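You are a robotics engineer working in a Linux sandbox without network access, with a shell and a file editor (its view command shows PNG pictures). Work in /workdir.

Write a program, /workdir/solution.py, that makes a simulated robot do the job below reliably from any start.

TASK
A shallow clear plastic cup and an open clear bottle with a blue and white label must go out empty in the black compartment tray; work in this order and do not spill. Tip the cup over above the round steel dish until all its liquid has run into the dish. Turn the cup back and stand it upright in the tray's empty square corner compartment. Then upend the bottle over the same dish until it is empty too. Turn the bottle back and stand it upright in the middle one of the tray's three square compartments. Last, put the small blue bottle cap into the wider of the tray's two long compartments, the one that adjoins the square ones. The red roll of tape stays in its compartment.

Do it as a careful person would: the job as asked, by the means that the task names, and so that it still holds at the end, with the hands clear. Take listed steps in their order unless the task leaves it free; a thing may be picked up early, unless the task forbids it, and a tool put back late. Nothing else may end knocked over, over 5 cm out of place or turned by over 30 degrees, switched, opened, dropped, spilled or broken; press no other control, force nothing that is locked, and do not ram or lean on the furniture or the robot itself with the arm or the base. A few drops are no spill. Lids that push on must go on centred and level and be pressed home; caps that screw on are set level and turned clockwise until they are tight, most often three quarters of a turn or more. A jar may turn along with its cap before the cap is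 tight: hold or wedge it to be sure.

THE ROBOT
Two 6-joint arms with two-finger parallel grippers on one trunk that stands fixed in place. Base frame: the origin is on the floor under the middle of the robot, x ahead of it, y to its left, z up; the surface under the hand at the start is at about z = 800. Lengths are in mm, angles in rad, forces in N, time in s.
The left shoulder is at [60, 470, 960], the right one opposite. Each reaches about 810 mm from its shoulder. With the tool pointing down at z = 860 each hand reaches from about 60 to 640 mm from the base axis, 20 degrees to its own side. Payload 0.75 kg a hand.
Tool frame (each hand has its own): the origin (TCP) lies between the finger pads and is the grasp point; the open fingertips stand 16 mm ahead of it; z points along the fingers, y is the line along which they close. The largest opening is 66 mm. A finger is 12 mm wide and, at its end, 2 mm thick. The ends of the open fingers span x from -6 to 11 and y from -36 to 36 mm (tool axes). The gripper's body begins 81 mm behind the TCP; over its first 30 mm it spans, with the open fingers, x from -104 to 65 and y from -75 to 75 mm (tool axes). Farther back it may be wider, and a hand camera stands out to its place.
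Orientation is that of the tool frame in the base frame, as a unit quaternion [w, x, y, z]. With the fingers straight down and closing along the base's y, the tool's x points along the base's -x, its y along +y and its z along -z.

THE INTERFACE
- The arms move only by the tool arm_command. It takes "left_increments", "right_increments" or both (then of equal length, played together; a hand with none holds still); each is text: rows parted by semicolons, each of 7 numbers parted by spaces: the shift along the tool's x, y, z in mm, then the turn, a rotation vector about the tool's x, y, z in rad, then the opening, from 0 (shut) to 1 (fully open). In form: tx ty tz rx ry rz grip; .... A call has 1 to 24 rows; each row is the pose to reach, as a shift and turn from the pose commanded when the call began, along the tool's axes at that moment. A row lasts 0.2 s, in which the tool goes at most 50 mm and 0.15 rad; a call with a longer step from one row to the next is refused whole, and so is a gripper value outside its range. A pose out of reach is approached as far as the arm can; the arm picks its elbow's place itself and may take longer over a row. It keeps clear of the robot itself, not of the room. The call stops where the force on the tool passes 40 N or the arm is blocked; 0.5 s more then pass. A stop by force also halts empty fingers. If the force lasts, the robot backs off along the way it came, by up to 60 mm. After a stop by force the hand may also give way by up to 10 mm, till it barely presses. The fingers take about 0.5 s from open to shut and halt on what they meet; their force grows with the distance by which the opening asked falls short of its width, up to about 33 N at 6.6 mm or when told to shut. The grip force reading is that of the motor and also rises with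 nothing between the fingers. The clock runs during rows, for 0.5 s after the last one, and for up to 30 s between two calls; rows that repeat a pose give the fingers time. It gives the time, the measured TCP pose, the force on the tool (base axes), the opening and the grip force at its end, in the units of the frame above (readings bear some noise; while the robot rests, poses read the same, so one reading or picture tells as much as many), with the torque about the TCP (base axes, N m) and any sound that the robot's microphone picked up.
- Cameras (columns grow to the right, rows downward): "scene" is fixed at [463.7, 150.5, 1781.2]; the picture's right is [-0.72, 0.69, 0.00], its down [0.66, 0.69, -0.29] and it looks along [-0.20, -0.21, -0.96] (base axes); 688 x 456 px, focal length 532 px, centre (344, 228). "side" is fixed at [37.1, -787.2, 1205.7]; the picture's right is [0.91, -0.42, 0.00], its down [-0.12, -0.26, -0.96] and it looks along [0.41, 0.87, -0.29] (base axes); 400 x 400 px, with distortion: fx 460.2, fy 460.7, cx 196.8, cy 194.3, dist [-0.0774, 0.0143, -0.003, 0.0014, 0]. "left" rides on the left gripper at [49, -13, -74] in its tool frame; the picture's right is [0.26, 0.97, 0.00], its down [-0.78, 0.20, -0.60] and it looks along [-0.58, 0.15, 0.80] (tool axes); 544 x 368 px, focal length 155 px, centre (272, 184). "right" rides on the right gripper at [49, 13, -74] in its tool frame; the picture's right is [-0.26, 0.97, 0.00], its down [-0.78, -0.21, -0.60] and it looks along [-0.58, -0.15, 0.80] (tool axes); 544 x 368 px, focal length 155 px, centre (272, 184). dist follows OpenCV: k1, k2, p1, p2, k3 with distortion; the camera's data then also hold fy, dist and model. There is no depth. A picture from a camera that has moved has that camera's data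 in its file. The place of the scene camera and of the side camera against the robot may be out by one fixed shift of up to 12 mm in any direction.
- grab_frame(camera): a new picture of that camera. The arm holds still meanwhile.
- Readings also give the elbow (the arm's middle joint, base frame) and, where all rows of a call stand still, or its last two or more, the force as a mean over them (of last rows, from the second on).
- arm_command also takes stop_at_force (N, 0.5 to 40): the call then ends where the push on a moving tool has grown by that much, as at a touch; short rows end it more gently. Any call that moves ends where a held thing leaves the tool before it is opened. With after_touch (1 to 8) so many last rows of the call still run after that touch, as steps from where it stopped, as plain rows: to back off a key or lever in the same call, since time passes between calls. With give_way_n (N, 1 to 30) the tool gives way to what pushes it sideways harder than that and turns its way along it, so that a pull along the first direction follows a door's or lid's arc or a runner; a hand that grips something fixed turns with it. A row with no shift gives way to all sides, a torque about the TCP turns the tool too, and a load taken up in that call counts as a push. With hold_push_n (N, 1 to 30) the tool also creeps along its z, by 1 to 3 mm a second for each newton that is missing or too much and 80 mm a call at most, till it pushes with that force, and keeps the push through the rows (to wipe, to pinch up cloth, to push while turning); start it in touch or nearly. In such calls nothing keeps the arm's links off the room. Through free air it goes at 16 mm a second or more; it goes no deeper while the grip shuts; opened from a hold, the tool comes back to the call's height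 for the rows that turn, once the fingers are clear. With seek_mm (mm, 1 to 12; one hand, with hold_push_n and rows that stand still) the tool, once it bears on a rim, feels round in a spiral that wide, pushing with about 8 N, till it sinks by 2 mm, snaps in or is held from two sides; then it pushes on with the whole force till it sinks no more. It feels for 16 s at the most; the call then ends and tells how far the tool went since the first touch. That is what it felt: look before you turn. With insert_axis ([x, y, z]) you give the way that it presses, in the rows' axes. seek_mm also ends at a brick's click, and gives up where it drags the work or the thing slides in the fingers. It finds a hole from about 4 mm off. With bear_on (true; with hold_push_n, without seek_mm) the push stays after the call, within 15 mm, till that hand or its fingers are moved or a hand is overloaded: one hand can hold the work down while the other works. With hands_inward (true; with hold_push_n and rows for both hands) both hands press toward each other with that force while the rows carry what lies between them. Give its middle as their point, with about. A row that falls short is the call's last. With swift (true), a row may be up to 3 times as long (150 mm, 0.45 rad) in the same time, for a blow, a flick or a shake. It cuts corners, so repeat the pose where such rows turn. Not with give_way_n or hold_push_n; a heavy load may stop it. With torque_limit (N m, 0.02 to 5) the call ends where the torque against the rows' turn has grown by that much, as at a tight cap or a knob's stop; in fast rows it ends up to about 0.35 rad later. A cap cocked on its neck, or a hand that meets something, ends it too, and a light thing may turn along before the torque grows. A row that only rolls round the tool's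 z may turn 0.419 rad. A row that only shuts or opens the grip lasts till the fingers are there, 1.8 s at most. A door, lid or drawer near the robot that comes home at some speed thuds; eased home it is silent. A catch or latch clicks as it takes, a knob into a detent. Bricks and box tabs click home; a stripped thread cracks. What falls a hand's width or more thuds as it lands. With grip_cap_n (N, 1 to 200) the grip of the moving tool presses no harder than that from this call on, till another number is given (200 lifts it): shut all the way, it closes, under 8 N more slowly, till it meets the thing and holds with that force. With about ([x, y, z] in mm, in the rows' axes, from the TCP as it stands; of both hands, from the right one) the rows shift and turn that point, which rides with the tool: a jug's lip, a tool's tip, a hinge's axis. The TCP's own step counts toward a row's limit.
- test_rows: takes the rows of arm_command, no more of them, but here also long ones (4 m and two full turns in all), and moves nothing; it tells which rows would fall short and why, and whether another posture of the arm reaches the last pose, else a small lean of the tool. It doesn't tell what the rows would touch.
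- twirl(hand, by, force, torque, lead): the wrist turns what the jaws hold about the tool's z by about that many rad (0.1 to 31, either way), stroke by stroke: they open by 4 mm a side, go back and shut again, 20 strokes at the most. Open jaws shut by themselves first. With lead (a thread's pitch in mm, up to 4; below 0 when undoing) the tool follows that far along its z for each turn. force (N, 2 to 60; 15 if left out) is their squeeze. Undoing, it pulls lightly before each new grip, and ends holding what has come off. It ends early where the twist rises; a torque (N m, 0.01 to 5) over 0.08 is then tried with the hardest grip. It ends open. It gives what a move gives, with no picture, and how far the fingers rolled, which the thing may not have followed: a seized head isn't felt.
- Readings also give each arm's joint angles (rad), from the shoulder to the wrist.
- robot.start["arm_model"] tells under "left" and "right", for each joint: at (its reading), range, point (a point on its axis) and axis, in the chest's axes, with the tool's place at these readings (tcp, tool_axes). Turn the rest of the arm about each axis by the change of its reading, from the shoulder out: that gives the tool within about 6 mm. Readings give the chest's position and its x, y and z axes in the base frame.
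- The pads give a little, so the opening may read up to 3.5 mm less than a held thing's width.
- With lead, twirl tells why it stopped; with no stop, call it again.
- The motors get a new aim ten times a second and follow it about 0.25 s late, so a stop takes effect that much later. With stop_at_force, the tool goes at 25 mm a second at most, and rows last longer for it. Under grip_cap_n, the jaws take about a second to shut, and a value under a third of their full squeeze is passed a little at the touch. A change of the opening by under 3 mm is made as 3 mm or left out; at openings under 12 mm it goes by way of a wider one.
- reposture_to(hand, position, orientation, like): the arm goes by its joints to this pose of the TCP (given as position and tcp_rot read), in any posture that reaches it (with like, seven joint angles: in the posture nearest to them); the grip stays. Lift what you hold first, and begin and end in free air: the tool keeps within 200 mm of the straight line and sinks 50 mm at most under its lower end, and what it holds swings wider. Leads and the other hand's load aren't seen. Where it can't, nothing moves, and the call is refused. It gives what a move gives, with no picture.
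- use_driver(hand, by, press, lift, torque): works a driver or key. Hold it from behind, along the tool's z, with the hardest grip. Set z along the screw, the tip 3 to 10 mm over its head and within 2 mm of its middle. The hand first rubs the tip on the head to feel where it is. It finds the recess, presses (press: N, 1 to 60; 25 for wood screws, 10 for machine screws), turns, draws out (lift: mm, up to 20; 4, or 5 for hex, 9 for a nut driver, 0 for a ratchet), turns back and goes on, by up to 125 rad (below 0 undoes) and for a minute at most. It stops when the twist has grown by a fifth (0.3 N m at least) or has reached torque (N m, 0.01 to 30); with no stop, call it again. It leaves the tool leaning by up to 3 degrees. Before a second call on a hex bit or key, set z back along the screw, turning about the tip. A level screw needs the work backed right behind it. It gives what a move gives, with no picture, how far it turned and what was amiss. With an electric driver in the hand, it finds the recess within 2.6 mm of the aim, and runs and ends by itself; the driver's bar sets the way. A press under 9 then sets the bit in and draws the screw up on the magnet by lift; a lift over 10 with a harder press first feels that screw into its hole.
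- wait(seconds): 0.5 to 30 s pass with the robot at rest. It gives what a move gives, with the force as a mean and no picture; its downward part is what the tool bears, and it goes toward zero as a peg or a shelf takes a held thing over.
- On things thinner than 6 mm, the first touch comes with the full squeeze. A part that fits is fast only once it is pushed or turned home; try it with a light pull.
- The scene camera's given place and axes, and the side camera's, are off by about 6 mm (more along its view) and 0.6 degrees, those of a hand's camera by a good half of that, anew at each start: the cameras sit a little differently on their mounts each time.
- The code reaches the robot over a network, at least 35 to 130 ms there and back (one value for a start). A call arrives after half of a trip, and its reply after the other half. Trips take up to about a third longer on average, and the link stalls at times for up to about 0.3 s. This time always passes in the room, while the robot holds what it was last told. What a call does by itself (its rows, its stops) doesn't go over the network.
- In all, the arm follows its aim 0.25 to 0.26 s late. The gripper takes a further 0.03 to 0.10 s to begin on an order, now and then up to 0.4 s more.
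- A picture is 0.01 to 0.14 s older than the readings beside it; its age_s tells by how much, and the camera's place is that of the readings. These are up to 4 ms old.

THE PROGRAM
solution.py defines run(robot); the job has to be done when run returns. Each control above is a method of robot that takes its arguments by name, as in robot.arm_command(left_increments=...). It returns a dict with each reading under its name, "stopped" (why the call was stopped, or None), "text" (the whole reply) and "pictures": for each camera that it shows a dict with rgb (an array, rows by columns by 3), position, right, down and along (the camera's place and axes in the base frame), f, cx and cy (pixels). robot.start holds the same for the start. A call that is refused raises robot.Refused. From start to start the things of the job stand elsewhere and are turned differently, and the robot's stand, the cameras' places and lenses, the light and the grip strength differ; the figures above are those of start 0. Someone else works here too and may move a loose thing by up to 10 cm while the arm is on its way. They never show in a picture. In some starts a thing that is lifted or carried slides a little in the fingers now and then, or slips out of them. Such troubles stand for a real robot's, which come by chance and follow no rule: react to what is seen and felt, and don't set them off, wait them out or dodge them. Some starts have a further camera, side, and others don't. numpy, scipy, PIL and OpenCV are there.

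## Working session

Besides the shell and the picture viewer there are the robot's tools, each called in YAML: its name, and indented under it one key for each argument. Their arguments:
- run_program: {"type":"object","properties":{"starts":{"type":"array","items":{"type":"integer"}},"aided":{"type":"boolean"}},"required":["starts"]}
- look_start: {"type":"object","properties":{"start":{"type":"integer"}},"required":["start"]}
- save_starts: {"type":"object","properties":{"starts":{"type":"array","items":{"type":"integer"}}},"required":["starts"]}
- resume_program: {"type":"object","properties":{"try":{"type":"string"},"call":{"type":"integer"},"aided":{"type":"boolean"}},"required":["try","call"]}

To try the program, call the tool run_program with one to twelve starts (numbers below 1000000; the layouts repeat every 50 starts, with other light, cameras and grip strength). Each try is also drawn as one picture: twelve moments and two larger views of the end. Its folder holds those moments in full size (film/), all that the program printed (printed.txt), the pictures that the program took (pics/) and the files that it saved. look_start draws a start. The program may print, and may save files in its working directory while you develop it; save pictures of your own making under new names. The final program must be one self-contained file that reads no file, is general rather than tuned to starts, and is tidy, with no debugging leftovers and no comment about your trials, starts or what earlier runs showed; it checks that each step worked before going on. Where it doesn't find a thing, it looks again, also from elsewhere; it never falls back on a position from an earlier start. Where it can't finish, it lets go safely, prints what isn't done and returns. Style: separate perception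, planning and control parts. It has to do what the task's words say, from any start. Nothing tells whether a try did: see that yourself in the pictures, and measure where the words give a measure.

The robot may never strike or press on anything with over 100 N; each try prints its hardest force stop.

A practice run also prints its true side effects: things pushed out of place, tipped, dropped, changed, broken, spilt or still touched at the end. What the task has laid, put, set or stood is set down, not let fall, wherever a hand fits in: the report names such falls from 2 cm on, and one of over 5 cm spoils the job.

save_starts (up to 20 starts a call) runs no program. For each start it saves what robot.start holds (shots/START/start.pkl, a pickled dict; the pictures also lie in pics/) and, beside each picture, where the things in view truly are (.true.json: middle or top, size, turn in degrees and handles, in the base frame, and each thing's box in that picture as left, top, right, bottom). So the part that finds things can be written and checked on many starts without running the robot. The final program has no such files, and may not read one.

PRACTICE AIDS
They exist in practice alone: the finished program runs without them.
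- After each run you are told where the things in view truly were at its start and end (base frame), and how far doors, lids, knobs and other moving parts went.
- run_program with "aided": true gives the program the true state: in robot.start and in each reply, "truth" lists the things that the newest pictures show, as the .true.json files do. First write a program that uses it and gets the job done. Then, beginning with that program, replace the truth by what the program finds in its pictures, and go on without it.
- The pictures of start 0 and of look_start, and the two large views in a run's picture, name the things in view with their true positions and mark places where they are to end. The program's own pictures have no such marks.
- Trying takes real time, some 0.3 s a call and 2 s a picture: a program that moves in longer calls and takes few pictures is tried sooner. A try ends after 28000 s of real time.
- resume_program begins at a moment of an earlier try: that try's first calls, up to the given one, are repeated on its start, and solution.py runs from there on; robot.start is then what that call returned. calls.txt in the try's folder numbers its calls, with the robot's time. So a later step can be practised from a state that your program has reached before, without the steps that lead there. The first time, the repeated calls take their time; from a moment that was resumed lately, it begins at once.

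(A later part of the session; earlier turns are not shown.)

```bash
cd /workdir/src; cat p5_eyes.py p7_control.py
```

```text
# ======================================================================================
# Perception: looking
# ======================================================================================

THINGS = ("tray", "cup", "bottle", "cap", "dish")
# A thing is found at this quality; it is seen where at least this share of so many edge points fits.
Proof = namedtuple("Proof", "quality share count")
PROOFS = {"tray": Proof(0.6, 0.6, 12), "cup": Proof(0.55, 0.55, 15), "bottle": Proof(0.53, 0.38, 20),
          "cap": Proof(0.6, 0.55, 6), "dish": Proof(0.58, 0.5, 12)}


# A fit, the things that it proves, those that don't show as they should, and of these the ones that are plainly gone.
Fit = namedtuple("Fit", "match seen amiss gone")


class Eyes:
    """Takes pictures and keeps the estimate up to date with them."""

    def __init__(self, robot):
        self.robot, self.estimate = robot, Estimate(robot.start)
        self.tape_end = 0               # which end of the tray holds the tape
        self.full = set(POOLS)          # the things that hold liquid
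        self.lost = set(THINGS)         # those to be searched for
        self.calibrated = set()         # the hands whose cameras have been set right

    def picture(self, camera):
        """A new picture. A hand's camera is first set right by the open fingers that it shows."""
        estimate = self.estimate
        picture = Picture(camera, self.robot.grab_frame(camera=camera)["pictures"][camera])
        estimate.age_play()
        for name in THINGS:
            if estimate.stands(name) or name == estimate.held_by(camera):
                self.allow_move(name, 1)
        if camera in HANDS and camera not in self.calibrated and self.fingers_free(camera):
            match = Matcher(estimate, picture, [camera]).match()
            if match.shares[camera] > 0.8:
                estimate.adopt(match)
                self.calibrated.add(camera)
        return picture

    def fingers_free(self, hand):
        return self.estimate.gaps[hand] > 25 and not self.estimate.held_by(hand)

    def allow_move(self, name, amount):
        """The thing may have been pushed, or have slid in the fingers."""
        parent = self.estimate.parents.get(name)
        if parent == "grip":
            self.estimate.loosen("grip", np.sqrt(amount) * np.array([1.2, 0.3, 1, 0.015, 0.04, 0]))
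        elif parent:
            settle = np.array([0.15, 0.007, 0.007]) * (parent == "tray" and name == "cup" and amount > 1)
            self.estimate.loosen(name, amount * np.array([0.25, 0.25, *settle, 0.001 * (name == "tray")]))

    def put(self, name, frame, spread=15):
        """Note that a thing stands at about this pose in the bench's frame, on the bench or in the tray."""
        estimate = self.estimate
        in_tray = estimate.relative("bench", "tray") @ frame if name != "tray" and estimate.stands("tray") else None
        if in_tray is not None and np.all(np.abs(in_tray[:2, 3]) < TRAY[:2]):
            settle = np.array([4, 0.14, 0.14, 0]) * (name == "cup")
            estimate.attach(name, "tray", pose([*in_tray[:2, 3], TRAY_FLOOR]), [spread, spread, *settle])
        else:
            estimate.attach(name, "bench", frame, [spread, spread, 0.3, 0, 0, 0.03 * (name == "tray")])
        if name == "tray":
            corner = pose([SQUARES_X, self.tape_end * SQUARE_PITCH, TRAY_FLOOR])
            estimate.attach("tape", name, corner, [2, 2, 0, 0, 0, 0])
        if name in POOLS and name in self.full:
            estimate.attach(name + " pool", name, pose(POOLS[name][1] * Z), [0, 0, 2.5, 0, 0, 0])

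    def set_down(self, name, spread):
        """Note that the thing has come to stand about under where it was last seen, and may have pushed the tray."""
        self.put(name, pose(self.estimate.relative(name, "bench")[:3, 3] * [1, 1, 0]), spread)
        self.allow_move("tray", 8)

    def take(self, name, hand, thing):
        """Note that a hand holds the thing, at about this pose in the tool frame. Its spin doesn't matter."""
        grip = pose(rotation=thing[:3, :3])
        self.estimate.attach("grip", hand, grip, [2.5, 1, 2, 0.05, 0.05, 0])
        self.estimate.attach(name, "grip", inverse(grip) @ thing, np.zeros(6))
        self.estimate.forget(name + " pool")
        self.lost.discard(name)

    def search(self, picture, name):
        """Look for a thing all over the bench, and note its place if it is found."""
        if name == "tray":
            sighting, end = tray_sighting(self.estimate, picture)
        else:
            found = sightings(self.estimate, picture, name, name in self.full)
            sighting, end = found[0] if found else Sighting(None, 0), self.tape_end
        note("search", name, picture.camera, sighting.quality, sighting.frame[:2, 3] if sighting.quality > 0 else "")
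        if sighting.quality > PROOFS[name].quality:
            self.tape_end = end
            self.put(name, sighting.frame)

    def match(self, picture, things=THINGS):
        names = [name for name in EDGES if PART_OF.get(name, name) in things and name in self.estimate.bases]
        if picture.camera in self.calibrated and self.fingers_free(picture.camera):
            names.append(picture.camera)
        match = Matcher(self.estimate, picture, names).match()
        amiss = {name for name in things if match.shares.get(name, 1) < PROOFS[name].share}
        in_view = {name for name in things if match.counts.get(name, 0) >= PROOFS[name].count}
        gone = {name for name in amiss if match.counts[name] >= 20 and match.shares[name] < 0.3}
        return Fit(match, in_view - amiss, amiss, gone)

    def refit(self, picture, fit, name, search):
        """The fit with one thing tried nearby, or with `search` anywhere, if it then shows."""
        estimate, before = self.estimate, self.estimate.snapshot()
        if search:
            self.search(picture, name)
        elif estimate.stands(name):
            self.allow_move(name, 25)
        elif picture.camera in HANDS:
            estimate.loosen("grip", [6, 1.5, 12 if name == "bottle" else 5, 0.075, 0.2, 0])
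        elif fit.match.counts[name] >= 25:
            # The hand's camera tells how a thing is held; a good view from above tells where the hand is.
            estimate.loosen(estimate.parents["grip"], 0.7 * estimate.OFFSET_SPREAD)
        refit = self.match(picture)
        note("retry", name, fit.match.shares.get(name, 0), refit.match.shares.get(name, 0))
        if name in refit.seen:
            if picture.camera == "scene" and not search: note("loosened", name, fit.match.shares[name], refit.match.shares[name])
            return refit
        estimate.restore(before)
        return fit

    def fit(self, picture, wanted=(), search=False):
        """Fit the estimate to the things that the picture shows, and tell which those are.

        Wanted things that don't show where they should are tried nearby, and with `search` anywhere.
        A standing thing that is gone from the picture taken from above counts as lost.
        """
        estimate, fit, above = self.estimate, self.match(picture), picture.camera == "scene"
        for name in THINGS:
            if name in fit.amiss and (name in wanted or above and name in fit.gone - self.lost):
                fit = self.refit(picture, fit, name, search=False)
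            if search and name in wanted and name in (fit.amiss | self.lost) - fit.seen and not estimate.is_held(name):
                fit = self.refit(picture, fit, name, search=True)
        self.lost = self.lost - fit.seen | {name for name in fit.gone if above and estimate.stands(name)}
        if fit.amiss:
            note("amiss", *["%s %.2f/%d" % (name, fit.match.shares[name], fit.match.counts[name]) for name in fit.amiss])
            fit = self.match(picture, set(THINGS) - fit.amiss)
        estimate.adopt(fit.match)
        logged(self, picture, fit.match)
        return fit.seen

    def look(self, camera, wanted=(), search=False):
        return self.fit(self.picture(camera), wanted, search)


# ======================================================================================
# Control
# ======================================================================================

class Arm:
    """Moves one arm along true joint angles, making up for its offsets, its sag and its friction."""

    SAG = np.array([0, 4.1, 1.4, 15, 9, 0]) * 1e-3          # rad per N m
    DRAG = np.array([3, 0, 0, 2, 3.5, 3.5]) * 1e-3          # rad
    LOAD_DRAG = np.array([0, 3.1, 2.0, 0, 0, 0]) * 1e-3     # rad per N m
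    NEAR_ENOUGH = np.array([1, 1, 1.5, 4, 3, 5]) * 1e-3     # rad

    def __init__(self, robot, estimate, hand):
        self.robot, self.estimate, self.hand = robot, estimate, hand
        self.gap, self.trims = FULL_GAP, np.zeros((3, 6))
        # Rows count from the commanded pose, which no reading gives. While adrift, it is known only roughly.
        self.command, self.adrift = self.holding_pose(), True

    @property
    def joints(self):
        return self.estimate.true_joints(self.hand)

    @property
    def tool(self):
        return self.estimate.frame(self.hand)

    @property
    def width(self):
        return self.estimate.gaps[self.hand]

    def call(self, control, command, **arguments):
        """Call one of the robot's controls, which leaves the arm commanded to this pose."""
        try:
            reply = control(**arguments)
        except self.robot.Refused as refusal:
            raise Trouble("the %s arm refused: %s" % (self.hand, refusal)) from refusal
        self.estimate.note(reply)
        self.command = command
        if reply["stopped"] or "out of reach" in reply["text"]:
            self.command, self.adrift = self.holding_pose(), True
            raise Trouble("the %s arm was stopped: %s" % (self.hand, reply["stopped"] or "out of reach"))

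    def reposture(self, joints):
        """Let the robot find its own way through free air to a posture, which also fixes the commanded pose."""
        command = self.commands([joints])[0][0]
        tool = forward(self.hand, command)
        x, y, z, w = Rotation.from_matrix(tool[:3, :3]).as_quat().tolist()
        self.call(self.robot.reposture_to, tool, hand=self.hand, position=tool[:3, 3].tolist(),
                  orientation=[w, x, y, z], like=np.insert(command, 2, 0).tolist())
        self.adrift = False

    def send(self, poses):
        """Command these poses, one to a row, with more rows where a step would be too long."""
        rows = [self.command]
        for aim in poses:
            distance, angle = apart(rows[-1], aim)
            rows += list(blend(rows[-1], aim, np.linspace(0, 1, 2 + int(max(distance / 48, angle / 0.14)))[1:]))
        for first in range(1, len(rows), 24):
            steps = inverse(self.command) @ np.array(rows[first:first + 24])
            numbers = np.c_[steps[:, :3, 3], turn_vector(steps[:, :3, :3]), np.full(len(steps), self.gap / FULL_GAP)]
            text = "; ".join(" ".join("%.5f" % number for number in row) for row in numbers)
            self.call(self.robot.arm_command, rows[first + len(steps) - 1], **{self.hand + "_increments": text})

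    def paced(self, path, speed):
        """The joint angles for each row along a path, with a gentle start and end."""
        tools = forward(self.hand, path)
        distances, angles = apart(tools[1:], tools[:-1])
        rows = np.max([distances / 30, angles / 0.1, np.abs(np.diff(path, axis=0)).max(1) / 0.12], 0) / speed
        marks = np.r_[0, np.cumsum(rows + 1e-6)]
        shares = np.linspace(0, 1, 3 + int(1.3 * marks[-1]))[1:]
        shares = shares - 0.5 * np.sin(2 * np.pi * shares) / (2 * np.pi)
        return np.stack([np.interp(shares * marks[-1], marks, column) for column in path.T], 1)

    def commands(self, aims):
        """The angles to command for these true joint angles, and the way in which each joint moves last."""
        commands, reached = [], self.joints
        for aim in aims:
            ways = np.where(np.abs(aim - reached) > self.NEAR_ENOUGH, np.sign(aim - reached), 0).astype(int)
            reached = np.where(ways != 0, aim, reached)
            loads = joint_loads(self.hand, aim)
            lead = ways * (self.DRAG + self.LOAD_DRAG * np.abs(loads)) - self.SAG * loads + self.trims[ways, range(6)]
            commands.append(aim - self.estimate.offsets(self.hand) + lead)
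        return np.array(commands), ways

    def holding_pose(self):
        """The commanded pose that holds the arm where it is."""
        return forward(self.hand, self.commands([self.joints])[0][0])

    def follow(self, path, speed=1.0, touching=False):
        """Go along a path of joint angles. Unless something is touched, learn from how far short it falls."""
        commands, ways = self.commands(self.paced(np.array([self.joints, *path]), speed))
        self.send(forward(self.hand, np.r_[commands, commands[-1:]]))
        miss = reach(self.hand, forward(self.hand, path[-1]), self.joints) - self.joints
        if np.abs(miss).max() > 0.15:
            raise Trouble("the %s arm didn't get to its aim" % self.hand)
        if not touching:
            self.trims[ways, range(6)] = np.clip(self.trims[ways, range(6)] + 0.6 * miss * (ways != 0), -0.01, 0.01)

    def go(self, tool, speed=0.4, tolerance=1.6, touching=False):
        """Go straight to a tool pose, and correct until it is reached."""
        for _ in range(1 if touching else 4):
            self.follow(straight_path(self.hand, self.joints, tool)[1:], speed, touching)
            distance, angle = apart(self.tool, tool)
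            if distance < tolerance and angle < 0.02 * tolerance:
                break

    def rest(self, seconds=0.2):
        """Hold still, with the joints' friction unloaded."""
        self.send([self.holding_pose()] * round(seconds / 0.2))

    def jaws(self, gap):
        self.gap = gap
        self.rest(1.4)
```

```bash
cd /workdir/src; cat p8_job.py
```

```text
# ======================================================================================
# The job
# ======================================================================================

ORDER = ("cup", "bottle", "cap")
ATTEMPTS = 10
GRIP_WIDTHS = {"cup": (1.0, 9.0), "bottle": (44.0, 58.0), "cap": (19.0, 31.0)}
MOST_SLIDES = {"cup": 5.0, "bottle": 8.0, "cap": 5.0}


class Job:
    def __init__(self, robot):
        self.eyes = Eyes(robot)
        self.estimate = self.eyes.estimate
        self.arms = {hand: Arm(robot, self.estimate, hand) for hand in HANDS}
        self.arm, self.grip = None, None    # the working arm and its grip
        self.origin = None                  # where it took what it holds: the thing's pose, and its joint angles
        self.way_out = None                 # while its fingers are among things, the way to draw them out
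        self.spots = np.zeros((0, 3))       # bare places on the bench
        self.failures = []                  # hands and grips with which something went wrong
        self.cup_seat = "loose"             # after it has been pressed: "home" or "askew"
        self.troubled, self.done = False, set()

    def obstacles(self, arm):
        return Obstacles(self.estimate, arm.hand, self.arms[other_hand(arm.hand)].joints)

    def held(self, name):
        """The pose of the held thing in the tool frame."""
        return self.estimate.relative(name, self.arm.hand)

    def tips(self, arm):
        name = self.estimate.held_by(arm.hand)
        return tip_balls(max(arm.gap, arm.width), name, self.held(name) if name else None)

    def holds(self, name):
        low, high = GRIP_WIDTHS[name]
        return self.arm.gap == 0 and low < self.arm.width < high

    def may_redo(self):
        """A step that came out only fairly well is done again, unless much has gone wrong with this thing."""
        return len(self.failures) < 4

    def has_slid(self, name):
        """Whether the held thing has slid so far that it had better be taken anew."""
        now, taken = inverse(self.held(name)), inverse(self.grip.thing)
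        slid = now[2, 3] - taken[2, 3] > MOST_SLIDES[name] or apart(now, taken)[1] > 0.25
        return slid and self.may_redo()

    def check_hold(self, name):
        if not self.holds(name):
            raise Trouble("the %s isn't in the fingers" % name)

    def travel(self, arm, joints):
        """Go through free air to a posture, with any held thing upright."""
        if arm.adrift:
            with contextlib.suppress(Trouble):
                arm.reposture(arm.joints)
        name = self.estimate.held_by(arm.hand)
        axis = self.held(name)[:3, 2] if name else None
        path = plan_transit(self.obstacles(arm), arm.joints, joints, self.tips(arm), axis)
        self.way_out = None
        arm.follow(path[1:], 0.7 if name in self.eyes.full else 1.0)
        if name:
            self.check_hold(name)

    def unseen(self, names, twice=False):
        """Those of the things that neither the hand's camera nor the one above shows where they should be."""
        missing, lost = set(names), set(self.eyes.lost)
        for camera in ("scene", self.arm.hand) if twice else (self.arm.hand, "scene"):
            if missing or twice:
                missing -= self.eyes.look(camera, names if twice else missing)
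        if self.eyes.lost - lost:
            raise Trouble("the %s has been moved" % " and the ".join(self.eyes.lost - lost))
        return missing

    def confirm(self, *names, twice=False):
        """Make sure that these things are where they are thought to be, if need be from a step back."""
        arm, joints = self.arm, self.arm.joints
        missing = self.unseen(names, twice)
        if not missing:
            return
        note("aside", *missing)
        if self.way_out is None:
            self.travel(arm, aside_posture(self.obstacles(arm), joints, self.tips(arm)))
        else:
            arm.go(shifted(arm.tool, 35 * self.way_out), tolerance=5)
        missing = self.unseen(missing)
        if missing:
            self.eyes.lost |= {name for name in missing if self.estimate.stands(name)}
            raise Trouble("the %s isn't where it was" % " and the ".join(missing))
        if self.way_out is None:
            self.travel(arm, joints)

    def survey(self, needed):
        """Find all things from above, and the needed ones from elsewhere if that fails."""
        picture = self.eyes.picture("scene")
        missing = set(needed) - self.eyes.fit(picture, THINGS, search=True)
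        self.spots = bare_spots(self.estimate, picture)
        for arm in self.arms.values():
            if missing and not self.estimate.held_by(arm.hand):
                note("lookout", arm.hand, *missing)
                self.eyes.look(arm.hand)
                for posture in LOOKOUTS:
                    if missing:
                        self.travel(arm, posture)
                        missing -= self.eyes.look(arm.hand, missing, search=True)
                self.travel(arm, PARK)
        if missing:
            raise Trouble("the %s isn't to be seen" % " and the ".join(missing))

    def approach(self, name, hand, grip):
        """Bring a hand to a thing, and correct its aim at each station."""
        estimate, arm = self.estimate, self.arms[hand]
        self.arm, self.grip = arm, grip
        note("errand", name, hand, np.degrees(np.arcsin(-grip.thing[2, 2])))
        self.eyes.look(hand)
        plan = plan_pick(self.obstacles(arm), name, estimate.frame(name), grip)
        if np.isinf(plan.cost):
            raise Trouble("the %s hand can't get at the %s" % (hand, name))
        spin = inverse(estimate.frame(name)) @ plan.tool[-1] @ grip.thing

        def aim(station):
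            return estimate.frame(name) @ spin @ pose(station) @ inverse(grip.thing)

        self.travel(arm, plan.joints[0])
        self.confirm(name, twice=True)
        arm.jaws(grip.gap)
        self.way_out = unit(plan.tool[1, :3, 3] - plan.tool[-1, :3, 3])
        for station in grip.approach[1:]:
            arm.go(aim(station))
            self.confirm(name)
        arm.go(aim(grip.approach[-1]))

    def pick(self, name):
        eyes = self.eyes
        hand, grip = choose_grip(self.estimate, name, eyes.tape_end, name in eyes.full, self.spots, self.failures)
        self.approach(name, hand, grip)
        arm = self.arm
        arm.jaws(0)
        note("gripped", name, arm.width)
        self.check_hold(name)
        foot = self.estimate.frame(name)[:3, 3]
        eyes.take(name, hand, grip.thing)
        if name == "cup":
            self.cup_seat = "loose"
        eyes.look(hand, [name])
        self.origin, self.way_out = (pose(foot, self.estimate.frame(name)[:3, :3]), arm.joints), Z
        arm.go(shifted(arm.tool, 30 * Z), tolerance=5)
        self.check_hold(name)
        self.confirm(name)

    def pour(self, name):
        """Empty the held thing into the dish. False if that can't be done as it is held."""
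        estimate, arm = self.estimate, self.arm
        for _ in range(4):
            thing, dish = self.held(name), estimate.frame("dish")[:3, 3]
            plan = plan_pour(self.obstacles(arm), name, dish, thing)
            if np.isinf(plan.cost) or self.has_slid(name):
                return False
            self.travel(arm, plan.joints[0])
            self.confirm(name, "dish", twice=True)
            slide, twist = apart(thing, self.held(name))
            if slide < 4 and twist < 0.08 and np.linalg.norm(dish - estimate.frame("dish")[:3, 3]) < 4:
                break
        else:
            raise Trouble("the %s can't be lined up with the dish" % name)
        tilts = tilt(plan.tool @ thing)
        first = max(np.argmax(tilts > POURS[name].runs_from), 1)
        speeds = np.where((tilts > POURS[name].runs_from) & (tilts < POURS[name].runs_to), POUR_SPEEDS[name], 0.8)
        note("pour", name, plan.cost, np.degrees(tilts[-1]))
        try:
            arm.follow(plan.joints[:first], 0.8)
            arm.follow(plan.joints[first:], speeds[first:])
            arm.rest(3)
            self.eyes.look(arm.hand, [name])
            note("tilt", np.degrees(tilt(estimate.frame(name))))
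            if self.holds(name) and tilt(estimate.frame(name)) > FULL_TILTS[name].min() - 0.15:
                self.eyes.full.discard(name)
        finally:
            arm.follow(plan.joints[np.abs(plan.joints - arm.joints).sum(1).argmin()::-1], 0.8)
        self.check_hold(name)
        if name in self.eyes.full:
            raise Trouble("the %s wasn't tipped far enough" % name)
        self.confirm(name)
        return True

    def place(self, name, base, goals):
        """Set the held thing down on the tray or the bench, at one of goals(thing). False if none can be reached."""
        estimate, arm, watched = self.estimate, self.arm, {name, base} - {"bench"}
        for _ in range(3):
            thing, before = self.held(name), estimate.frame(base)
            plan = plan_place(self.obstacles(arm), name, *goals(thing), thing)
            if np.isinf(plan.cost):
                return False
            goal = inverse(before) @ plan.tool[-1] @ thing
            self.travel(arm, plan.joints[0])
            self.confirm(*watched, twice=True)
            if np.all(np.less(apart(thing, self.held(name)), (4, 0.12))):
                break

        def aim(up):
            return shifted(estimate.frame(base) @ goal, up * Z) @ inverse(self.held(name))

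        note("goal", name, goal[:3, 3])
        self.way_out = Z
        for height in (42, 22):
            arm.go(aim(max(height - goal[2, 3], 7)))
            self.check_hold(name)
            self.confirm(*watched, twice=height > 30)
        arm.go(aim(0), touching=name == "bottle" or goal[2, 3] < 7)
        self.eyes.look(arm.hand, [name])
        place = estimate.relative(name, base)
        note("release", name, place[:3, 3] - goal[:3, 3], np.degrees(tilt(place) - tilt(goal)))
        if (place[2, 3] > goal[2, 3] + 7 or tilt(place) > tilt(goal) + 0.15) and self.may_redo():
            raise Trouble("the %s has caught on something" % name)
        self.release(name)
        return True

    def seat_cup(self):
        """The cup is a tight fit and may catch on the tray's walls: press it lightly onto the floor."""
        self.approach("cup", *choose_press(self.estimate, self.failures))
        estimate, arm = self.estimate, self.arm
        depth = PRESS_FROM + estimate.relative("cup", "tray")[2, 3] - TRAY_FLOOR + PRESS_BEYOND
        arm.go(shifted(arm.tool, -depth * Z), touching=True)
        self.eyes.set_down("cup", 2)
        arm.go(shifted(arm.tool, 65 * self.way_out), tolerance=8)
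        self.way_out = None
        level = "cup" in self.eyes.look(arm.hand, ["cup"]) and sits_level(estimate.relative("cup", "tray"))
        note("seat", level, estimate.relative("cup", "tray")[2, 3], np.degrees(tilt(estimate.frame("cup"))))
        self.cup_seat = "askew" if not level and self.may_redo() else "home"
        if not level:
            self.failures.append((arm.hand, self.grip.name))
        self.withdraw()

    def put_back(self, name):
        """Set the held thing down where it was taken from."""
        arm, (frame, joints) = self.arm, self.origin
        tool = frame @ inverse(self.held(name))
        self.failures.append((arm.hand, self.grip.name))
        if apart(arm.tool, tool)[0] > 35:
            self.travel(arm, reach(arm.hand, shifted(tool, 30 * Z), joints))
        self.way_out = Z
        arm.go(tool, touching=True)
        self.release(name)

    def release(self, name):
        self.way_out = self.estimate.frame(name)[:3, :3] @ unit(self.grip.approach[1])
        self.eyes.set_down(name, 3)
        self.arm.jaws(RELEASE_GAPS[name])
        self.withdraw()

    def withdraw(self):
        """Back the empty hand out the way it came, and park it."""
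        arm = self.arm
        if self.way_out is not None:
            arm.go(shifted(arm.tool, 65 * self.way_out), tolerance=8)
            self.eyes.look(arm.hand)
        self.travel(arm, PARK)
        arm.jaws(FULL_GAP)
        self.arm = None

    def recover(self):
        """After a trouble, get the working arm out of the way, with whatever it still holds."""
        estimate, arm = self.estimate, self.arm
        name = estimate.held_by(arm.hand)
        self.failures.append((arm.hand, self.grip.name))
        arm.rest()
        if name and not self.holds(name):
            self.eyes.set_down(name, 15)
        self.eyes.look("scene", THINGS, search=True)
        if estimate.held_by(arm.hand):
            arm.go(shifted(arm.tool, 40 * Z), tolerance=8)
            self.travel(arm, waiting_posture(arm.hand, self.held(name)))
        else:
            if arm.gap == 0:
                arm.jaws(self.grip.gap)
            self.way_out = Z if self.way_out is None else self.way_out
            self.withdraw()

    def deliver(self, name):
        """Empty the held thing and set it in the tray, or else set it where it can be taken anew."""
        estimate, tape_end = self.estimate, self.eyes.tape_end
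        if name not in self.eyes.full or self.pour(name):
            if self.place(name, "tray", lambda thing: tray_goals(name, estimate.frame("tray"), tape_end, thing)):
                return
        if not self.has_slid(name):
            goals = bench_goals(stopovers(estimate, name, tape_end, self.spots))
            if self.place(name, "bench", lambda thing: goals):
                return
        note("putback", name)
        self.put_back(name)

    def attempt(self, name):
        """Carry on with a thing from wherever it is now. True once it is seen in its place."""
        estimate, eyes = self.estimate, self.eyes
        full, held = name in eyes.full, estimate.is_held(name)
        self.survey(["tray"] + ["dish"] * full + [name] * (not held))
        if not held:
            if in_compartment(name, estimate.relative(name, "tray"), eyes.tape_end) and not full:
                if name != "cup" or self.cup_seat == "home":
                    return True
                if self.cup_seat == "loose":
                    self.seat_cup()
                    return False
            self.pick(name)
            if self.has_slid(name):
                note("slid", name)
                self.put_back(name)
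                return False
        self.deliver(name)
        return False

    def put_away(self, name):
        self.done.discard(name)
        self.failures.clear()
        for _ in range(ATTEMPTS):
            try:
                if self.troubled and self.arm:
                    self.recover()
                self.troubled = False
                if self.attempt(name):
                    self.done.add(name)
                    return True
            except Trouble as trouble:
                print("%s: %s" % (name, trouble))
                note("TROUBLE", trouble)
                self.troubled = True
        return False

    def give_up(self):
        """Set down what is still held, and get the hand clear."""
        for _ in range(3):
            try:
                if self.arm:
                    self.recover()
                if self.arm:
                    self.put_back(self.estimate.held_by(self.arm.hand))
            except Trouble as trouble:
                print(trouble)

    def run(self):
        for hand in HANDS[::-1]:
            try:
                self.arms[hand].reposture(PARK)
            except Trouble:
                self.arms[hand].follow([PARK])
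        # The second round finds each thing in its place, or mends what a later step has upset.
        if not all(self.put_away(name) for name in 2 * ORDER):
            self.give_up()

    def report(self):
        left = ["empty the " + name for name in ORDER if name in self.eyes.full]
        left += ["put the %s in its compartment" % name for name in ORDER if name not in self.done]
        print("Not done: %s." % "; ".join(left) if left else "Done.")


def run(robot):
    job = Job(robot)
    try:
        job.run()
    except Trouble as trouble:
        print(trouble)
    job.report()
```

```bash
cd /workdir/src; cat p6_plan.py
```

```text
# ======================================================================================
# Planning
# ======================================================================================

def ball_ring(radius, height, size, count=8):
    return np.c_[ring(radius, height, None, count).points, np.full(count, size)]


# The things as upright posts (radius, height) to keep clear of, and as balls while they are held.
POSTS = {"cup": [(40, 34)], "bottle": [(28, 108), (20, 124), (14, 148)], "dish": [(45, 36)], "cap": [(14, 16)]}
BODIES = {"cup": np.r_[ball_ring(33, 27, 8, 16), ball_ring(25, 6, 7, 16)],
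          "bottle": np.r_[ball_ring(20, 8, 8), balls_along(30 * Z, 97 * Z, 28, 4),
                          balls_along(124 * Z, 138 * Z, 13, 2)],
          "cap": ball_ring(7, 8, 8)}
TRAY_BOX, PLINTH_BOX = np.array([85, 120, 35]), np.array([195, 700, 845])
IDLE_ARM_BALLS = (balls_along(0 * X, FOREARM * X, 60, 4), balls_along(-110 * Z, -25 * Z, [110, 65], 2))
SAFE_CLEARANCE, LEAST_CLEARANCE, DISH_HOLLOW = 25.0, 6.0, 42.0

# The posture of an idle arm, and those from which a hand's camera looks down on the bench.
PARK = np.array([0, -0.3, 1.7, 0, 1.5, 0])
LOOKOUTS = np.array([[0.2, 0.1, 1.4, 0, 1.9, 0], [0.7, 0.25, 1.2, 0, 1.9, 0], [1.0, 0.45, 0.95, 0, 1.9, 0]])

# A grip: the thing's pose in the tool frame, the stations of the approach in the thing's frame, and the jaws' opening.
Grip = namedtuple("Grip", "name thing approach gap")
Choice = namedtuple("Choice", "cost joints tool")


class Obstacles:
    """What one arm has to keep clear of, as flat-topped posts and boxes."""

    def __init__(self, estimate, hand, other_joints=PARK):
        self.hand = hand
        names, posts = ["bench"], [(0, 0, 1e4, estimate.frame("bench")[2, 3])]
        for name, shape in POSTS.items():
            if estimate.stands(name):
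                x, y, z = estimate.frame(name)[:3, 3]
                names += [name] * len(shape)
                posts += [(x, y, radius, z + height) for radius, height in shape]
        for frame, balls in zip(arm_frames(other_hand(hand), other_joints)[1:], IDLE_ARM_BALLS):
            names += ["arm"] * len(balls)
            posts += [(x, y, radius, z + radius) for x, y, z, radius in moved_balls(frame, balls)]
        self.posts, self.boxes = np.array(posts), [(np.eye(4), PLINTH_BOX)]
        self.tray = estimate.frame("tray") if estimate.stands("tray") else None
        if self.tray is not None:
            self.boxes.append((self.tray, TRAY_BOX))
        self.names = np.array(names + ["plinth", "tray"][:len(self.boxes)])
        self.tops = np.r_[self.posts[:, 3], [frame[2, 3] + box[2] for frame, box in self.boxes]]

    def without(self, name):
        rest = copy.copy(self)
        rest.tops = np.where(self.names == name, 0, self.tops)
        return rest

    def gaps(self, balls):
        """Level distances from the balls' centres to the obstacles."""
        gaps = [np.hypot(balls[..., :1] - self.posts[:, 0], balls[..., 1:2] - self.posts[:, 1]) - self.posts[:, 2]]
        for frame, box in self.boxes:
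            outside = np.abs((balls[..., :2] - frame[:2, 3]) @ frame[:2, :2]) - box[:2]
            gaps.append(np.linalg.norm(np.maximum(outside, 0), axis=-1, keepdims=True))
        return np.maximum(np.concatenate(gaps, -1), 0)

    def clearance(self, balls, but=()):
        above, gaps = balls[..., 2:3] - self.tops, self.gaps(balls)
        distances = np.where(gaps > 0, np.hypot(gaps, np.maximum(above, 0)), above) - balls[..., 3:]
        return distances[..., ~np.isin(self.names, but)].min((-1, -2))

    def lift(self, balls, margin):
        """How far the balls have to rise to be clear by the margin. They may dip into the dish."""
        gaps, dish = self.gaps(balls), np.flatnonzero(self.names == "dish")
        for k in dish:
            gaps[..., k] += np.maximum(DISH_HOLLOW - np.linalg.norm(balls[..., :2] - self.posts[k, :2], axis=-1), 0)
        room = (balls[..., 3:] + margin) ** 2 - gaps ** 2
        return np.where(room > 0, self.tops + np.sqrt(np.abs(room)) - balls[..., 2:3], -np.inf).max((-1, -2))

    def arm_clearance(self, joints, tip_balls, but=()):
        """The clearance of the whole arm. What is at its tip (tool frame) may touch the obstacles in `but`."""
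        arm = arm_balls(self.hand, joints)[..., len(UPPER_ARM_BALLS):, :]
        return np.minimum(self.clearance(arm), self.clearance(moved_balls(forward(self.hand, joints), tip_balls), but))


def tip_balls(gap, name=None, thing=None):
    """The fingers, with what they hold."""
    return finger_balls(gap) if name is None else np.r_[finger_balls(gap), moved_balls(thing, BODIES[name])]


def posture_cost(joints):
    """Postures near a joint's limit, or with a rolled forearm, cost more."""
    room = np.minimum(joints - JOINT_LOW, JOINT_HIGH - joints)
    return np.sum(np.maximum(1 - room / 0.3, 0) ** 2, -1) + 0.3 * joints[..., 3] ** 2 + 0.03 * joints[..., 5] ** 2


def clearance_cost(clearance):
    return np.where(clearance < LEAST_CLEARANCE, np.inf, 3 * np.maximum(1 - clearance / SAFE_CLEARANCE, 0) ** 2)


def solve_paths(hand, tools):
    """Joint angles along each row of tool poses, and which rows the arm can follow."""
    joints = [solve(hand, tools[:, 0])]
    for k in range(1, tools.shape[1]):
        joints.append(solve(hand, tools[:, k], joints[-1]))
    joints = np.stack(joints, 1)
    return joints, in_range(joints).all(1) & (np.abs(np.diff(joints, axis=1)).max((1, 2)) < 0.7)


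def cheapest(obstacles, tools, tips, but, extra=0.0, precise=False):
    """Of rows of tool poses, the one that the arm follows best. Precise moves want a bent wrist."""
    joints, possible = solve_paths(obstacles.hand, tools)
    extra = extra + precise * 0.5 * np.maximum(1 - np.abs(joints[..., 4]).min(1) / 0.3, 0) ** 2
    costs = np.where(possible, posture_cost(joints).max(1) + extra, np.inf)
    for batch in np.array_split(np.argsort(costs)[:possible.sum()], 1 + possible.sum() // 100):
        if len(batch):
            costs[batch] += clearance_cost(obstacles.arm_clearance(joints[batch], tips, but).min(1))
    best = costs.argmin()
    return Choice(costs[best], joints[best], tools[best])


ALL_ROUND = np.radians(np.arange(-180, 180, 2))


def spun(feet, spins):
    return pose(feet, about(Z, spins))


CUP_SLOPE, CUP_PINCH = np.radians(14), np.array([36.5, 29])
PAD_MIDDLE, FINGERTIP = np.array([3.0, 0, 6]), np.array([5.0, 0, 17.5])


def grips(name):
    """The ways to hold a thing. In each the tool heads along the thing's x."""
    if name == "cup":
        for side, pitch in itertools.product((1, -1), np.radians([40, 47, 55, 63])):
            lean = about(X, -side * CUP_SLOPE)
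            axes = lean @ tool_axes(0, pitch)
            tool = pose(side * CUP_PINCH[0] * Y + CUP_PINCH[1] * Z - axes @ PAD_MIDDLE, axes)
            stations = np.array([[-45, 0, 55], [0, 0, 32], [0, 0, 0]]) @ lean.T
            yield Grip((name, side, pitch), inverse(tool), stations, 32.0)
    elif name == "bottle":
        for pitch in np.radians([12, 17, 23]):
            axes = tool_axes(0, pitch)
            tool = pose(85 * Z + axes @ [-2, 0, 5], axes)
            yield Grip((name, pitch), inverse(tool), np.outer([-75, -42, 0], X), FULL_GAP)
    else:
        for pitch in np.radians([98, 90, 82, 74, 67, 60]):
            axes = tool_axes(0, pitch)
            tool = pose(8 * Z - axes @ [4, 0, 11], axes)
            yield Grip((name, pitch), inverse(tool), np.array([[-20, 0, 60], [0, 0, 30], [0, 0, 0]]), 54.0)


# The fingers press from this height above the cup's floor, and aim this far below it: the soft arm limits the force.
PRESS_FROM, PRESS_BEYOND = 12.0, 6.0


def presses():
    """The ways to bring the shut fingers just above the cup's floor."""
    for pitch in np.radians([90, 80, 70, 62]):
        axes = tool_axes(0, pitch)
        tool = pose([25 * np.cos(pitch), 0, PRESS_FROM] - axes @ FINGERTIP, axes)
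        yield Grip(("press", pitch), inverse(tool), np.array([[-20, 0, 70], [0, 0, 35], [0, 0, 0]]), 0.0)


WIDTHS = {"cup": 3.2, "bottle": 51.0, "cap": 25.0}
RELEASE_GAPS = {"cup": 13.0, "bottle": FULL_GAP, "cap": 36.0}


def finger_lifts(tools, gap, index):
    """How far tool poses (tray frame) have to rise for the fingers to reach into none but this compartment."""
    fingers = apply(tools, finger_points(gap))
    return np.where(compartment(fingers, 1.0) == index, 0, TRAY_TOP + 1 - fingers[..., 2]).max(-1).clip(0)


def plan_pick(obstacles, name, frame, grip):
    """From which side to take a thing at this pose: the postures at the stations of the approach."""
    tools = frame @ spun(np.zeros(3), ALL_ROUND)[:, None] @ pose(grip.approach) @ inverse(grip.thing)
    touched, costs, to_tray = (name, "bench"), 0.0, inverse(obstacles.tray)
    index = compartment((to_tray @ frame)[:3, 3], -3)
    if index >= 0:
        lifts = finger_lifts(to_tray @ tools[:, -1], grip.gap, index)
        touched, costs = (*touched, "tray"), np.where(lifts < 6, (lifts / 3) ** 2, np.inf)
    return cheapest(obstacles, tools, tip_balls(grip.gap), touched, costs, precise=True)


def goal_compartment(name, tape_end):
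    return {"cup": 1 - tape_end, "bottle": 1, "cap": 3}[name]


def tray_goals(name, tray, tape_end, thing):
    """The poses in which a held thing may be let go in its compartment, and their costs.

    Each is as low as the opening fingers can get between the walls.
    """
    index = goal_compartment(name, tape_end)
    foot = np.r_[OPENINGS[index].mean(0), TRAY_FLOOR]
    if name == "cap":
        ways = itertools.product((0, -0.11, 0.11, -0.22, 0.22, 0.32), range(-72, 73, 12), (0, np.pi))
        goals = np.array([spun(foot + [0, y, CAP[0, 0] * abs(lean)], spin) @ pose(rotation=about(Y, lean))
                          for lean, y, spin in ways])
    else:
        goals = spun(foot + ([2, 0, 0] if name == "bottle" else [2, 2 * tape_end, 0]), ALL_ROUND)
    lifts = finger_lifts(goals @ inverse(thing), RELEASE_GAPS[name], index)
    low = lifts < max(MOST_DROP, lifts.min() + 2)
    return (tray @ shifted(goals, lifts[:, None] * Z))[low], (2 * tilt(goals) + (lifts / 12) ** 2)[low]


def bench_goals(spots):
    goals = spun(spots[:, None], ALL_ROUND[::4]).reshape(-1, 4, 4)
    return goals, np.zeros(len(goals))


def in_compartment(name, place, tape_end):
    """Whether a thing at this pose in the tray's frame stands where it belongs."""
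    inside = compartment(place[:3, 3], 0.5 * POSTS[name][0][0]) == goal_compartment(name, tape_end)
    return bool(inside and place[2, 3] < TRAY_FLOOR + 14 and tilt(place) < 0.35)


def sits_level(place):
    """The closer test for a thing in the tray, which takes a near view."""
    return bool(place[2, 3] < TRAY_FLOOR + 8 and tilt(place) < 0.17)


HOVER, MOST_DROP = 46.0, 16.0


def plan_place(obstacles, name, goals, costs, thing):
    """How to set a held thing down: the postures above the goal, halfway and at the goal."""
    if not len(goals):
        return Choice(np.inf, None, None)
    tools = pose(np.array([1, 0.5, 0])[:, None] * HOVER * Z) @ goals[:, None] @ inverse(thing)
    return cheapest(obstacles, tools, finger_balls(RELEASE_GAPS[name]), ("tray", "bench"), costs, precise=True)


# For pouring: the mouth (radius, height); where its lip is held (past the dish's middle, above the bench), low so
# that nothing splashes; and the tilts at which the liquid may begin to run and has run out.
Pour = namedtuple("Pour", "mouth lip runs_from runs_to")
POURS = {"cup": Pour((39.5, 33), (9.0, 38.0), np.radians(25), np.radians(85)),
         "bottle": Pour((10.5, 148), (-14.0, 46.0), np.radians(85), np.radians(135))}
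FULL_TILTS = {"cup": np.radians([115, 103]), "bottle": np.radians([150, 138])}
POUR_SPEEDS = {"cup": 0.8, "bottle": 0.3}
POUR_STEPS = 16


def pour_orientations(thing, full_tilt):
    """Rows of tool orientations that tip the held thing from upright to the full tilt."""
    upright, axis = thing[:3, :3].T, thing[:3, 2]
    pitch, roll = np.arcsin(-upright[2, 2]), np.arctan2(upright[2, 1], -upright[2, 0])
    rolls, shares, rows = np.linspace(0, np.pi, 181), np.linspace(0.05, 1, POUR_STEPS), []
    for end_pitch, way in itertools.product(np.radians(np.arange(-8, 57, 8)), (1, -1)):
        enough = (tool_axes(0, end_pitch, roll + way * rolls) @ axis)[:, 2] < np.cos(full_tilt)
        for swing, dip in itertools.product((-0.6, -0.3, 0, 0.3, 0.6), (0, 0.3)) if enough.any() else ():
            pitches = pitch + shares * (end_pitch - pitch) + dip * np.sin(np.pi * shares)
            rows.append(tool_axes(swing * (shares - 0.5), pitches, roll + shares * way * rolls[enough.argmax()]))
    return np.array(rows).reshape(-1, POUR_STEPS, 3, 3)


def pour_choice(obstacles, name, dish, thing, full_tilt):
    (radius, height), (lead, level), runs_from, runs_to = POURS[name]
    headings = heading_to(obstacles.hand, dish) + np.radians(np.arange(-90, 91, 15))
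    axes = (about(Z, headings)[:, None, None] @ pour_orientations(thing, full_tilt)).reshape(-1, POUR_STEPS, 3, 3)
    held = pose(rotation=axes) @ thing
    up, tilts = held[..., :3, 2], tilt(held)
    ahead = unit(up * [1, 1, 0])
    lips = held[..., :3, 3] + height * up + radius * (up[..., 2:] * ahead - np.sin(tilts)[..., None] * Z)
    tools = pose(dish + level * Z + lead * ahead - lips, axes)
    fit = (np.all((tilts < runs_from) | (np.linalg.norm(lips, axis=-1) > 50), 1)
           & in_range(solve(obstacles.hand, shifted(tools, 30 * Z)), 0.25).all(1))
    if not fit.any():
        return Choice(np.inf, None, None)
    tools, runs, tips = tools[fit], ((tilts > runs_from) & (tilts < runs_to))[fit], tip_balls(WIDTHS[name], name, thing)
    lifts = np.array([np.maximum(obstacles.lift(moved_balls(row, GRIPPER_BALLS), 18),
                                 obstacles.lift(moved_balls(row, tips), 11)) for row in tools]).clip(0)
    steps = np.abs(np.subtract.outer(*[np.arange(POUR_STEPS)] * 2))
    lifts = (lifts[:, None] - 12 * steps).max(-1)
    return cheapest(obstacles, shifted(tools, lifts[..., None] * Z), tips, ("dish",), ((lifts * runs).max(1) / 30) ** 2)


def plan_pour(obstacles, name, dish, thing):
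    """A way of tipping that keeps the lip low over the dish, and the fingers out of the stream."""
    choices = [pour_choice(obstacles, name, dish, thing, full_tilt) for full_tilt in FULL_TILTS[name]]
    choices = [choice._replace(cost=choice.cost + rank) for rank, choice in enumerate(choices)]
    return min(choices, key=lambda choice: choice.cost)


def levelled(hand, paths, axis):
    """The paths, with the wrist turned so that the held thing's lean changes evenly from end to end."""
    probes, paths = np.r_[np.zeros((1, 6)), 1e-3 * np.eye(6)[3:]], paths.copy()
    for _ in range(3):
        leans = (forward(hand, paths[..., None, :] + probes)[..., :3, :3] @ axis)[..., :2]
        slopes = (leans[..., 1:, :] - leans[..., :1, :]) / 1e-3
        miss = leans[..., 0, :] - np.linspace(leans[:, 0, 0], leans[:, -1, 0], paths.shape[1], axis=1)
        square = np.swapaxes(slopes, -1, -2) @ slopes + 0.03 * np.eye(2)
        paths[..., 3:] -= (slopes @ np.linalg.solve(square, miss[..., None]))[..., 0]
    return paths


def plan_transit(obstacles, start, goal, tips, axis=None):
    """A clear path between two postures, if need be up and over. `axis` (tool frame) is to stay upright."""
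    hand = obstacles.hand

    def corners(joints):
        tool = forward(hand, joints)
        inward = unit((SHOULDER[hand] - tool[:3, 3]) * [1, 1, 0])
        return [joints] + [reach(hand, shifted(tool, up * Z + back * inward), joints)
                           for up, back in ((30, 0), (70, 0), (120, 0), (180, 0), (60, 60), (130, 60), (40, -60))]

    paths = np.array([np.r_[np.linspace(start, a, 7)[:-1], np.linspace(a, b, 30), np.linspace(b, goal, 7)[1:]]
                      for a, b in itertools.product(corners(start), corners(goal))])
    if axis is not None:
        paths = levelled(hand, paths, axis)
    tools = forward(hand, paths)
    clearances = obstacles.arm_clearance(paths, tips)
    from_start, from_goal = (apart(tools, tools[:, k, None])[0] for k in (0, -1))
    wanted = np.minimum(np.minimum(clearances[:, :1] + 0.25 * from_start, clearances[:, -1:] + 0.25 * from_goal), 35)
    short = (wanted - clearances).max(1)
    unsafe = ((clearances < np.minimum(wanted - 4, 10)).any(1) | ~in_range(paths[:, 1:-1], 0.1).all(1))
    if axis is not None:
        leans = np.arccos((tools[..., :3, :3] @ axis)[..., 2].clip(-1, 1))
        unsafe |= leans.max(1) > leans[:, [0, -1]].max(1) + 0.12
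    # The robot is given poses, and these don't tell it to roll the forearm while the wrist is straight.
    blind_roll = np.sum(np.abs(np.diff(paths[..., 3])) * np.maximum(1 - np.abs(paths[:, 1:, 4]) / 0.15, 0), 1)
    costs = np.where(unsafe, np.inf, apart(tools[:, 1:], tools[:, :-1])[0].sum(1) + 20 * short + 500 * blind_roll)
    if np.isinf(costs.min()):
        raise Trouble("no clear way for the %s arm" % hand)
    return paths[costs.argmin()]


Option = namedtuple("Option", "cost obstacles grip")


def placing_options(estimate, name, goals):
    """The hands and grips with which a thing can be set down at one of goals(thing)."""
    options = []
    for hand, grip in itertools.product(HANDS, grips(name)):
        obstacles = Obstacles(estimate, hand).without(name)
        options.append(Option(plan_place(obstacles, name, *goals(grip.thing), grip.thing).cost, obstacles, grip))
    return [option for option in options if np.isfinite(option.cost)]


def with_pick(options, name, frame):
    options = [option._replace(cost=option.cost + plan_pick(option.obstacles, name, frame, option.grip).cost)
               for option in options]
    return [option for option in options if np.isfinite(option.cost)]


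def with_pour(options, name, dish):
    options = [option._replace(cost=option.cost + plan_pour(option.obstacles, name, dish, option.grip.thing).cost)
               for option in options]
    return [option for option in options if np.isfinite(option.cost)]


def tray_options(estimate, name, tape_end):
    return placing_options(estimate, name, lambda thing: tray_goals(name, estimate.frame("tray"), tape_end, thing))


def roomy_spots(estimate, name, spots):
    """Of these spots on the bench, those with room for the thing and the fingers round it."""
    balls = np.c_[spots + 20 * Z, np.zeros(len(spots))][:, None]
    return spots[Obstacles(estimate, HANDS[0]).without(name).clearance(balls, ("bench",)) > POSTS[name][0][0] + 30]


def stopovers(estimate, name, tape_end, spots):
    """Spots near the middle between the arms from which some hand can easily take the thing to the tray."""
    spots, options = roomy_spots(estimate, name, spots), tray_options(estimate, name, tape_end)
    farther = np.max([np.linalg.norm(spots - SHOULDER[hand], axis=1) for hand in HANDS], 0)
    spots = spots[np.argsort(farther)][:48:2]
    costs = np.array([min((option.cost for option in with_pick(options, name, pose(spot))), default=np.inf)
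                      for spot in spots])
    return spots[costs < costs.min(initial=np.inf) + 1.5]


def choose_grip(estimate, name, tape_end, full, spots, failures):
    """The hand and grip that best suit a thing. If neither hand can do it all, those that get it to a stopover.

    A hand and grip that have failed count for less.
    """
    frame = estimate.frame(name)

    def pouring(options):
        return with_pour(options, name, estimate.frame("dish")[:3, 3]) if full else options

    options = pouring(with_pick(tray_options(estimate, name, tape_end), name, frame))
    if not options:
        goals = bench_goals(stopovers(estimate, name, tape_end, spots))
        options = with_pick(placing_options(estimate, name, lambda thing: goals), name, frame)
        options = pouring(options) or options
    if not options:
        raise Trouble("neither hand can bring the %s to the tray" % name)
    best = min(options, key=lambda option: option.cost + failures.count((option.obstacles.hand, option.grip.name)))
    return best.obstacles.hand, best.grip


def choose_press(estimate, failures):
    """The hand and its orientation for pressing the cup home."""
    def cost(hand, press):
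        plan = plan_pick(Obstacles(estimate, hand), "cup", estimate.frame("cup"), press)
        return plan.cost + 2 * np.cos(press.name[1]) + failures.count((hand, press.name))
    return min(itertools.product(HANDS, presses()), key=lambda option: cost(*option))


def aside_posture(obstacles, joints, tips):
    """A little back and up, so that the cameras see what lay under the hand."""
    tool, swerves = forward(obstacles.hand, joints), np.linspace(-1.2, 1.2, 5)
    shifts = 30 * Z - 90 * flat(np.arctan2(tool[1, 2], tool[0, 2]) + swerves)
    postures = np.array([reach(obstacles.hand, shifted(tool, shift), joints) for shift in shifts])
    costs = posture_cost(postures) + clearance_cost(obstacles.arm_clearance(postures, tips)) + np.abs(swerves)
    costs[~in_range(postures, 0.05)] = np.inf
    return postures[costs.argmin()] if np.isfinite(costs.min()) else joints


def waiting_posture(hand, thing):
    """Out of the cameras' way, with the held thing upright."""
    wrist = apply(forward(hand, PARK), -WRIST_TO_TCP * Z[None])[0] + 60 * X
    axes = about(Z, ALL_ROUND) @ thing[:3, :3].T
    joints = solve(hand, pose(wrist + WRIST_TO_TCP * axes[:, :, 2], axes))
    return joints[np.where(in_range(joints), posture_cost(joints), np.inf).argmin()]
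```

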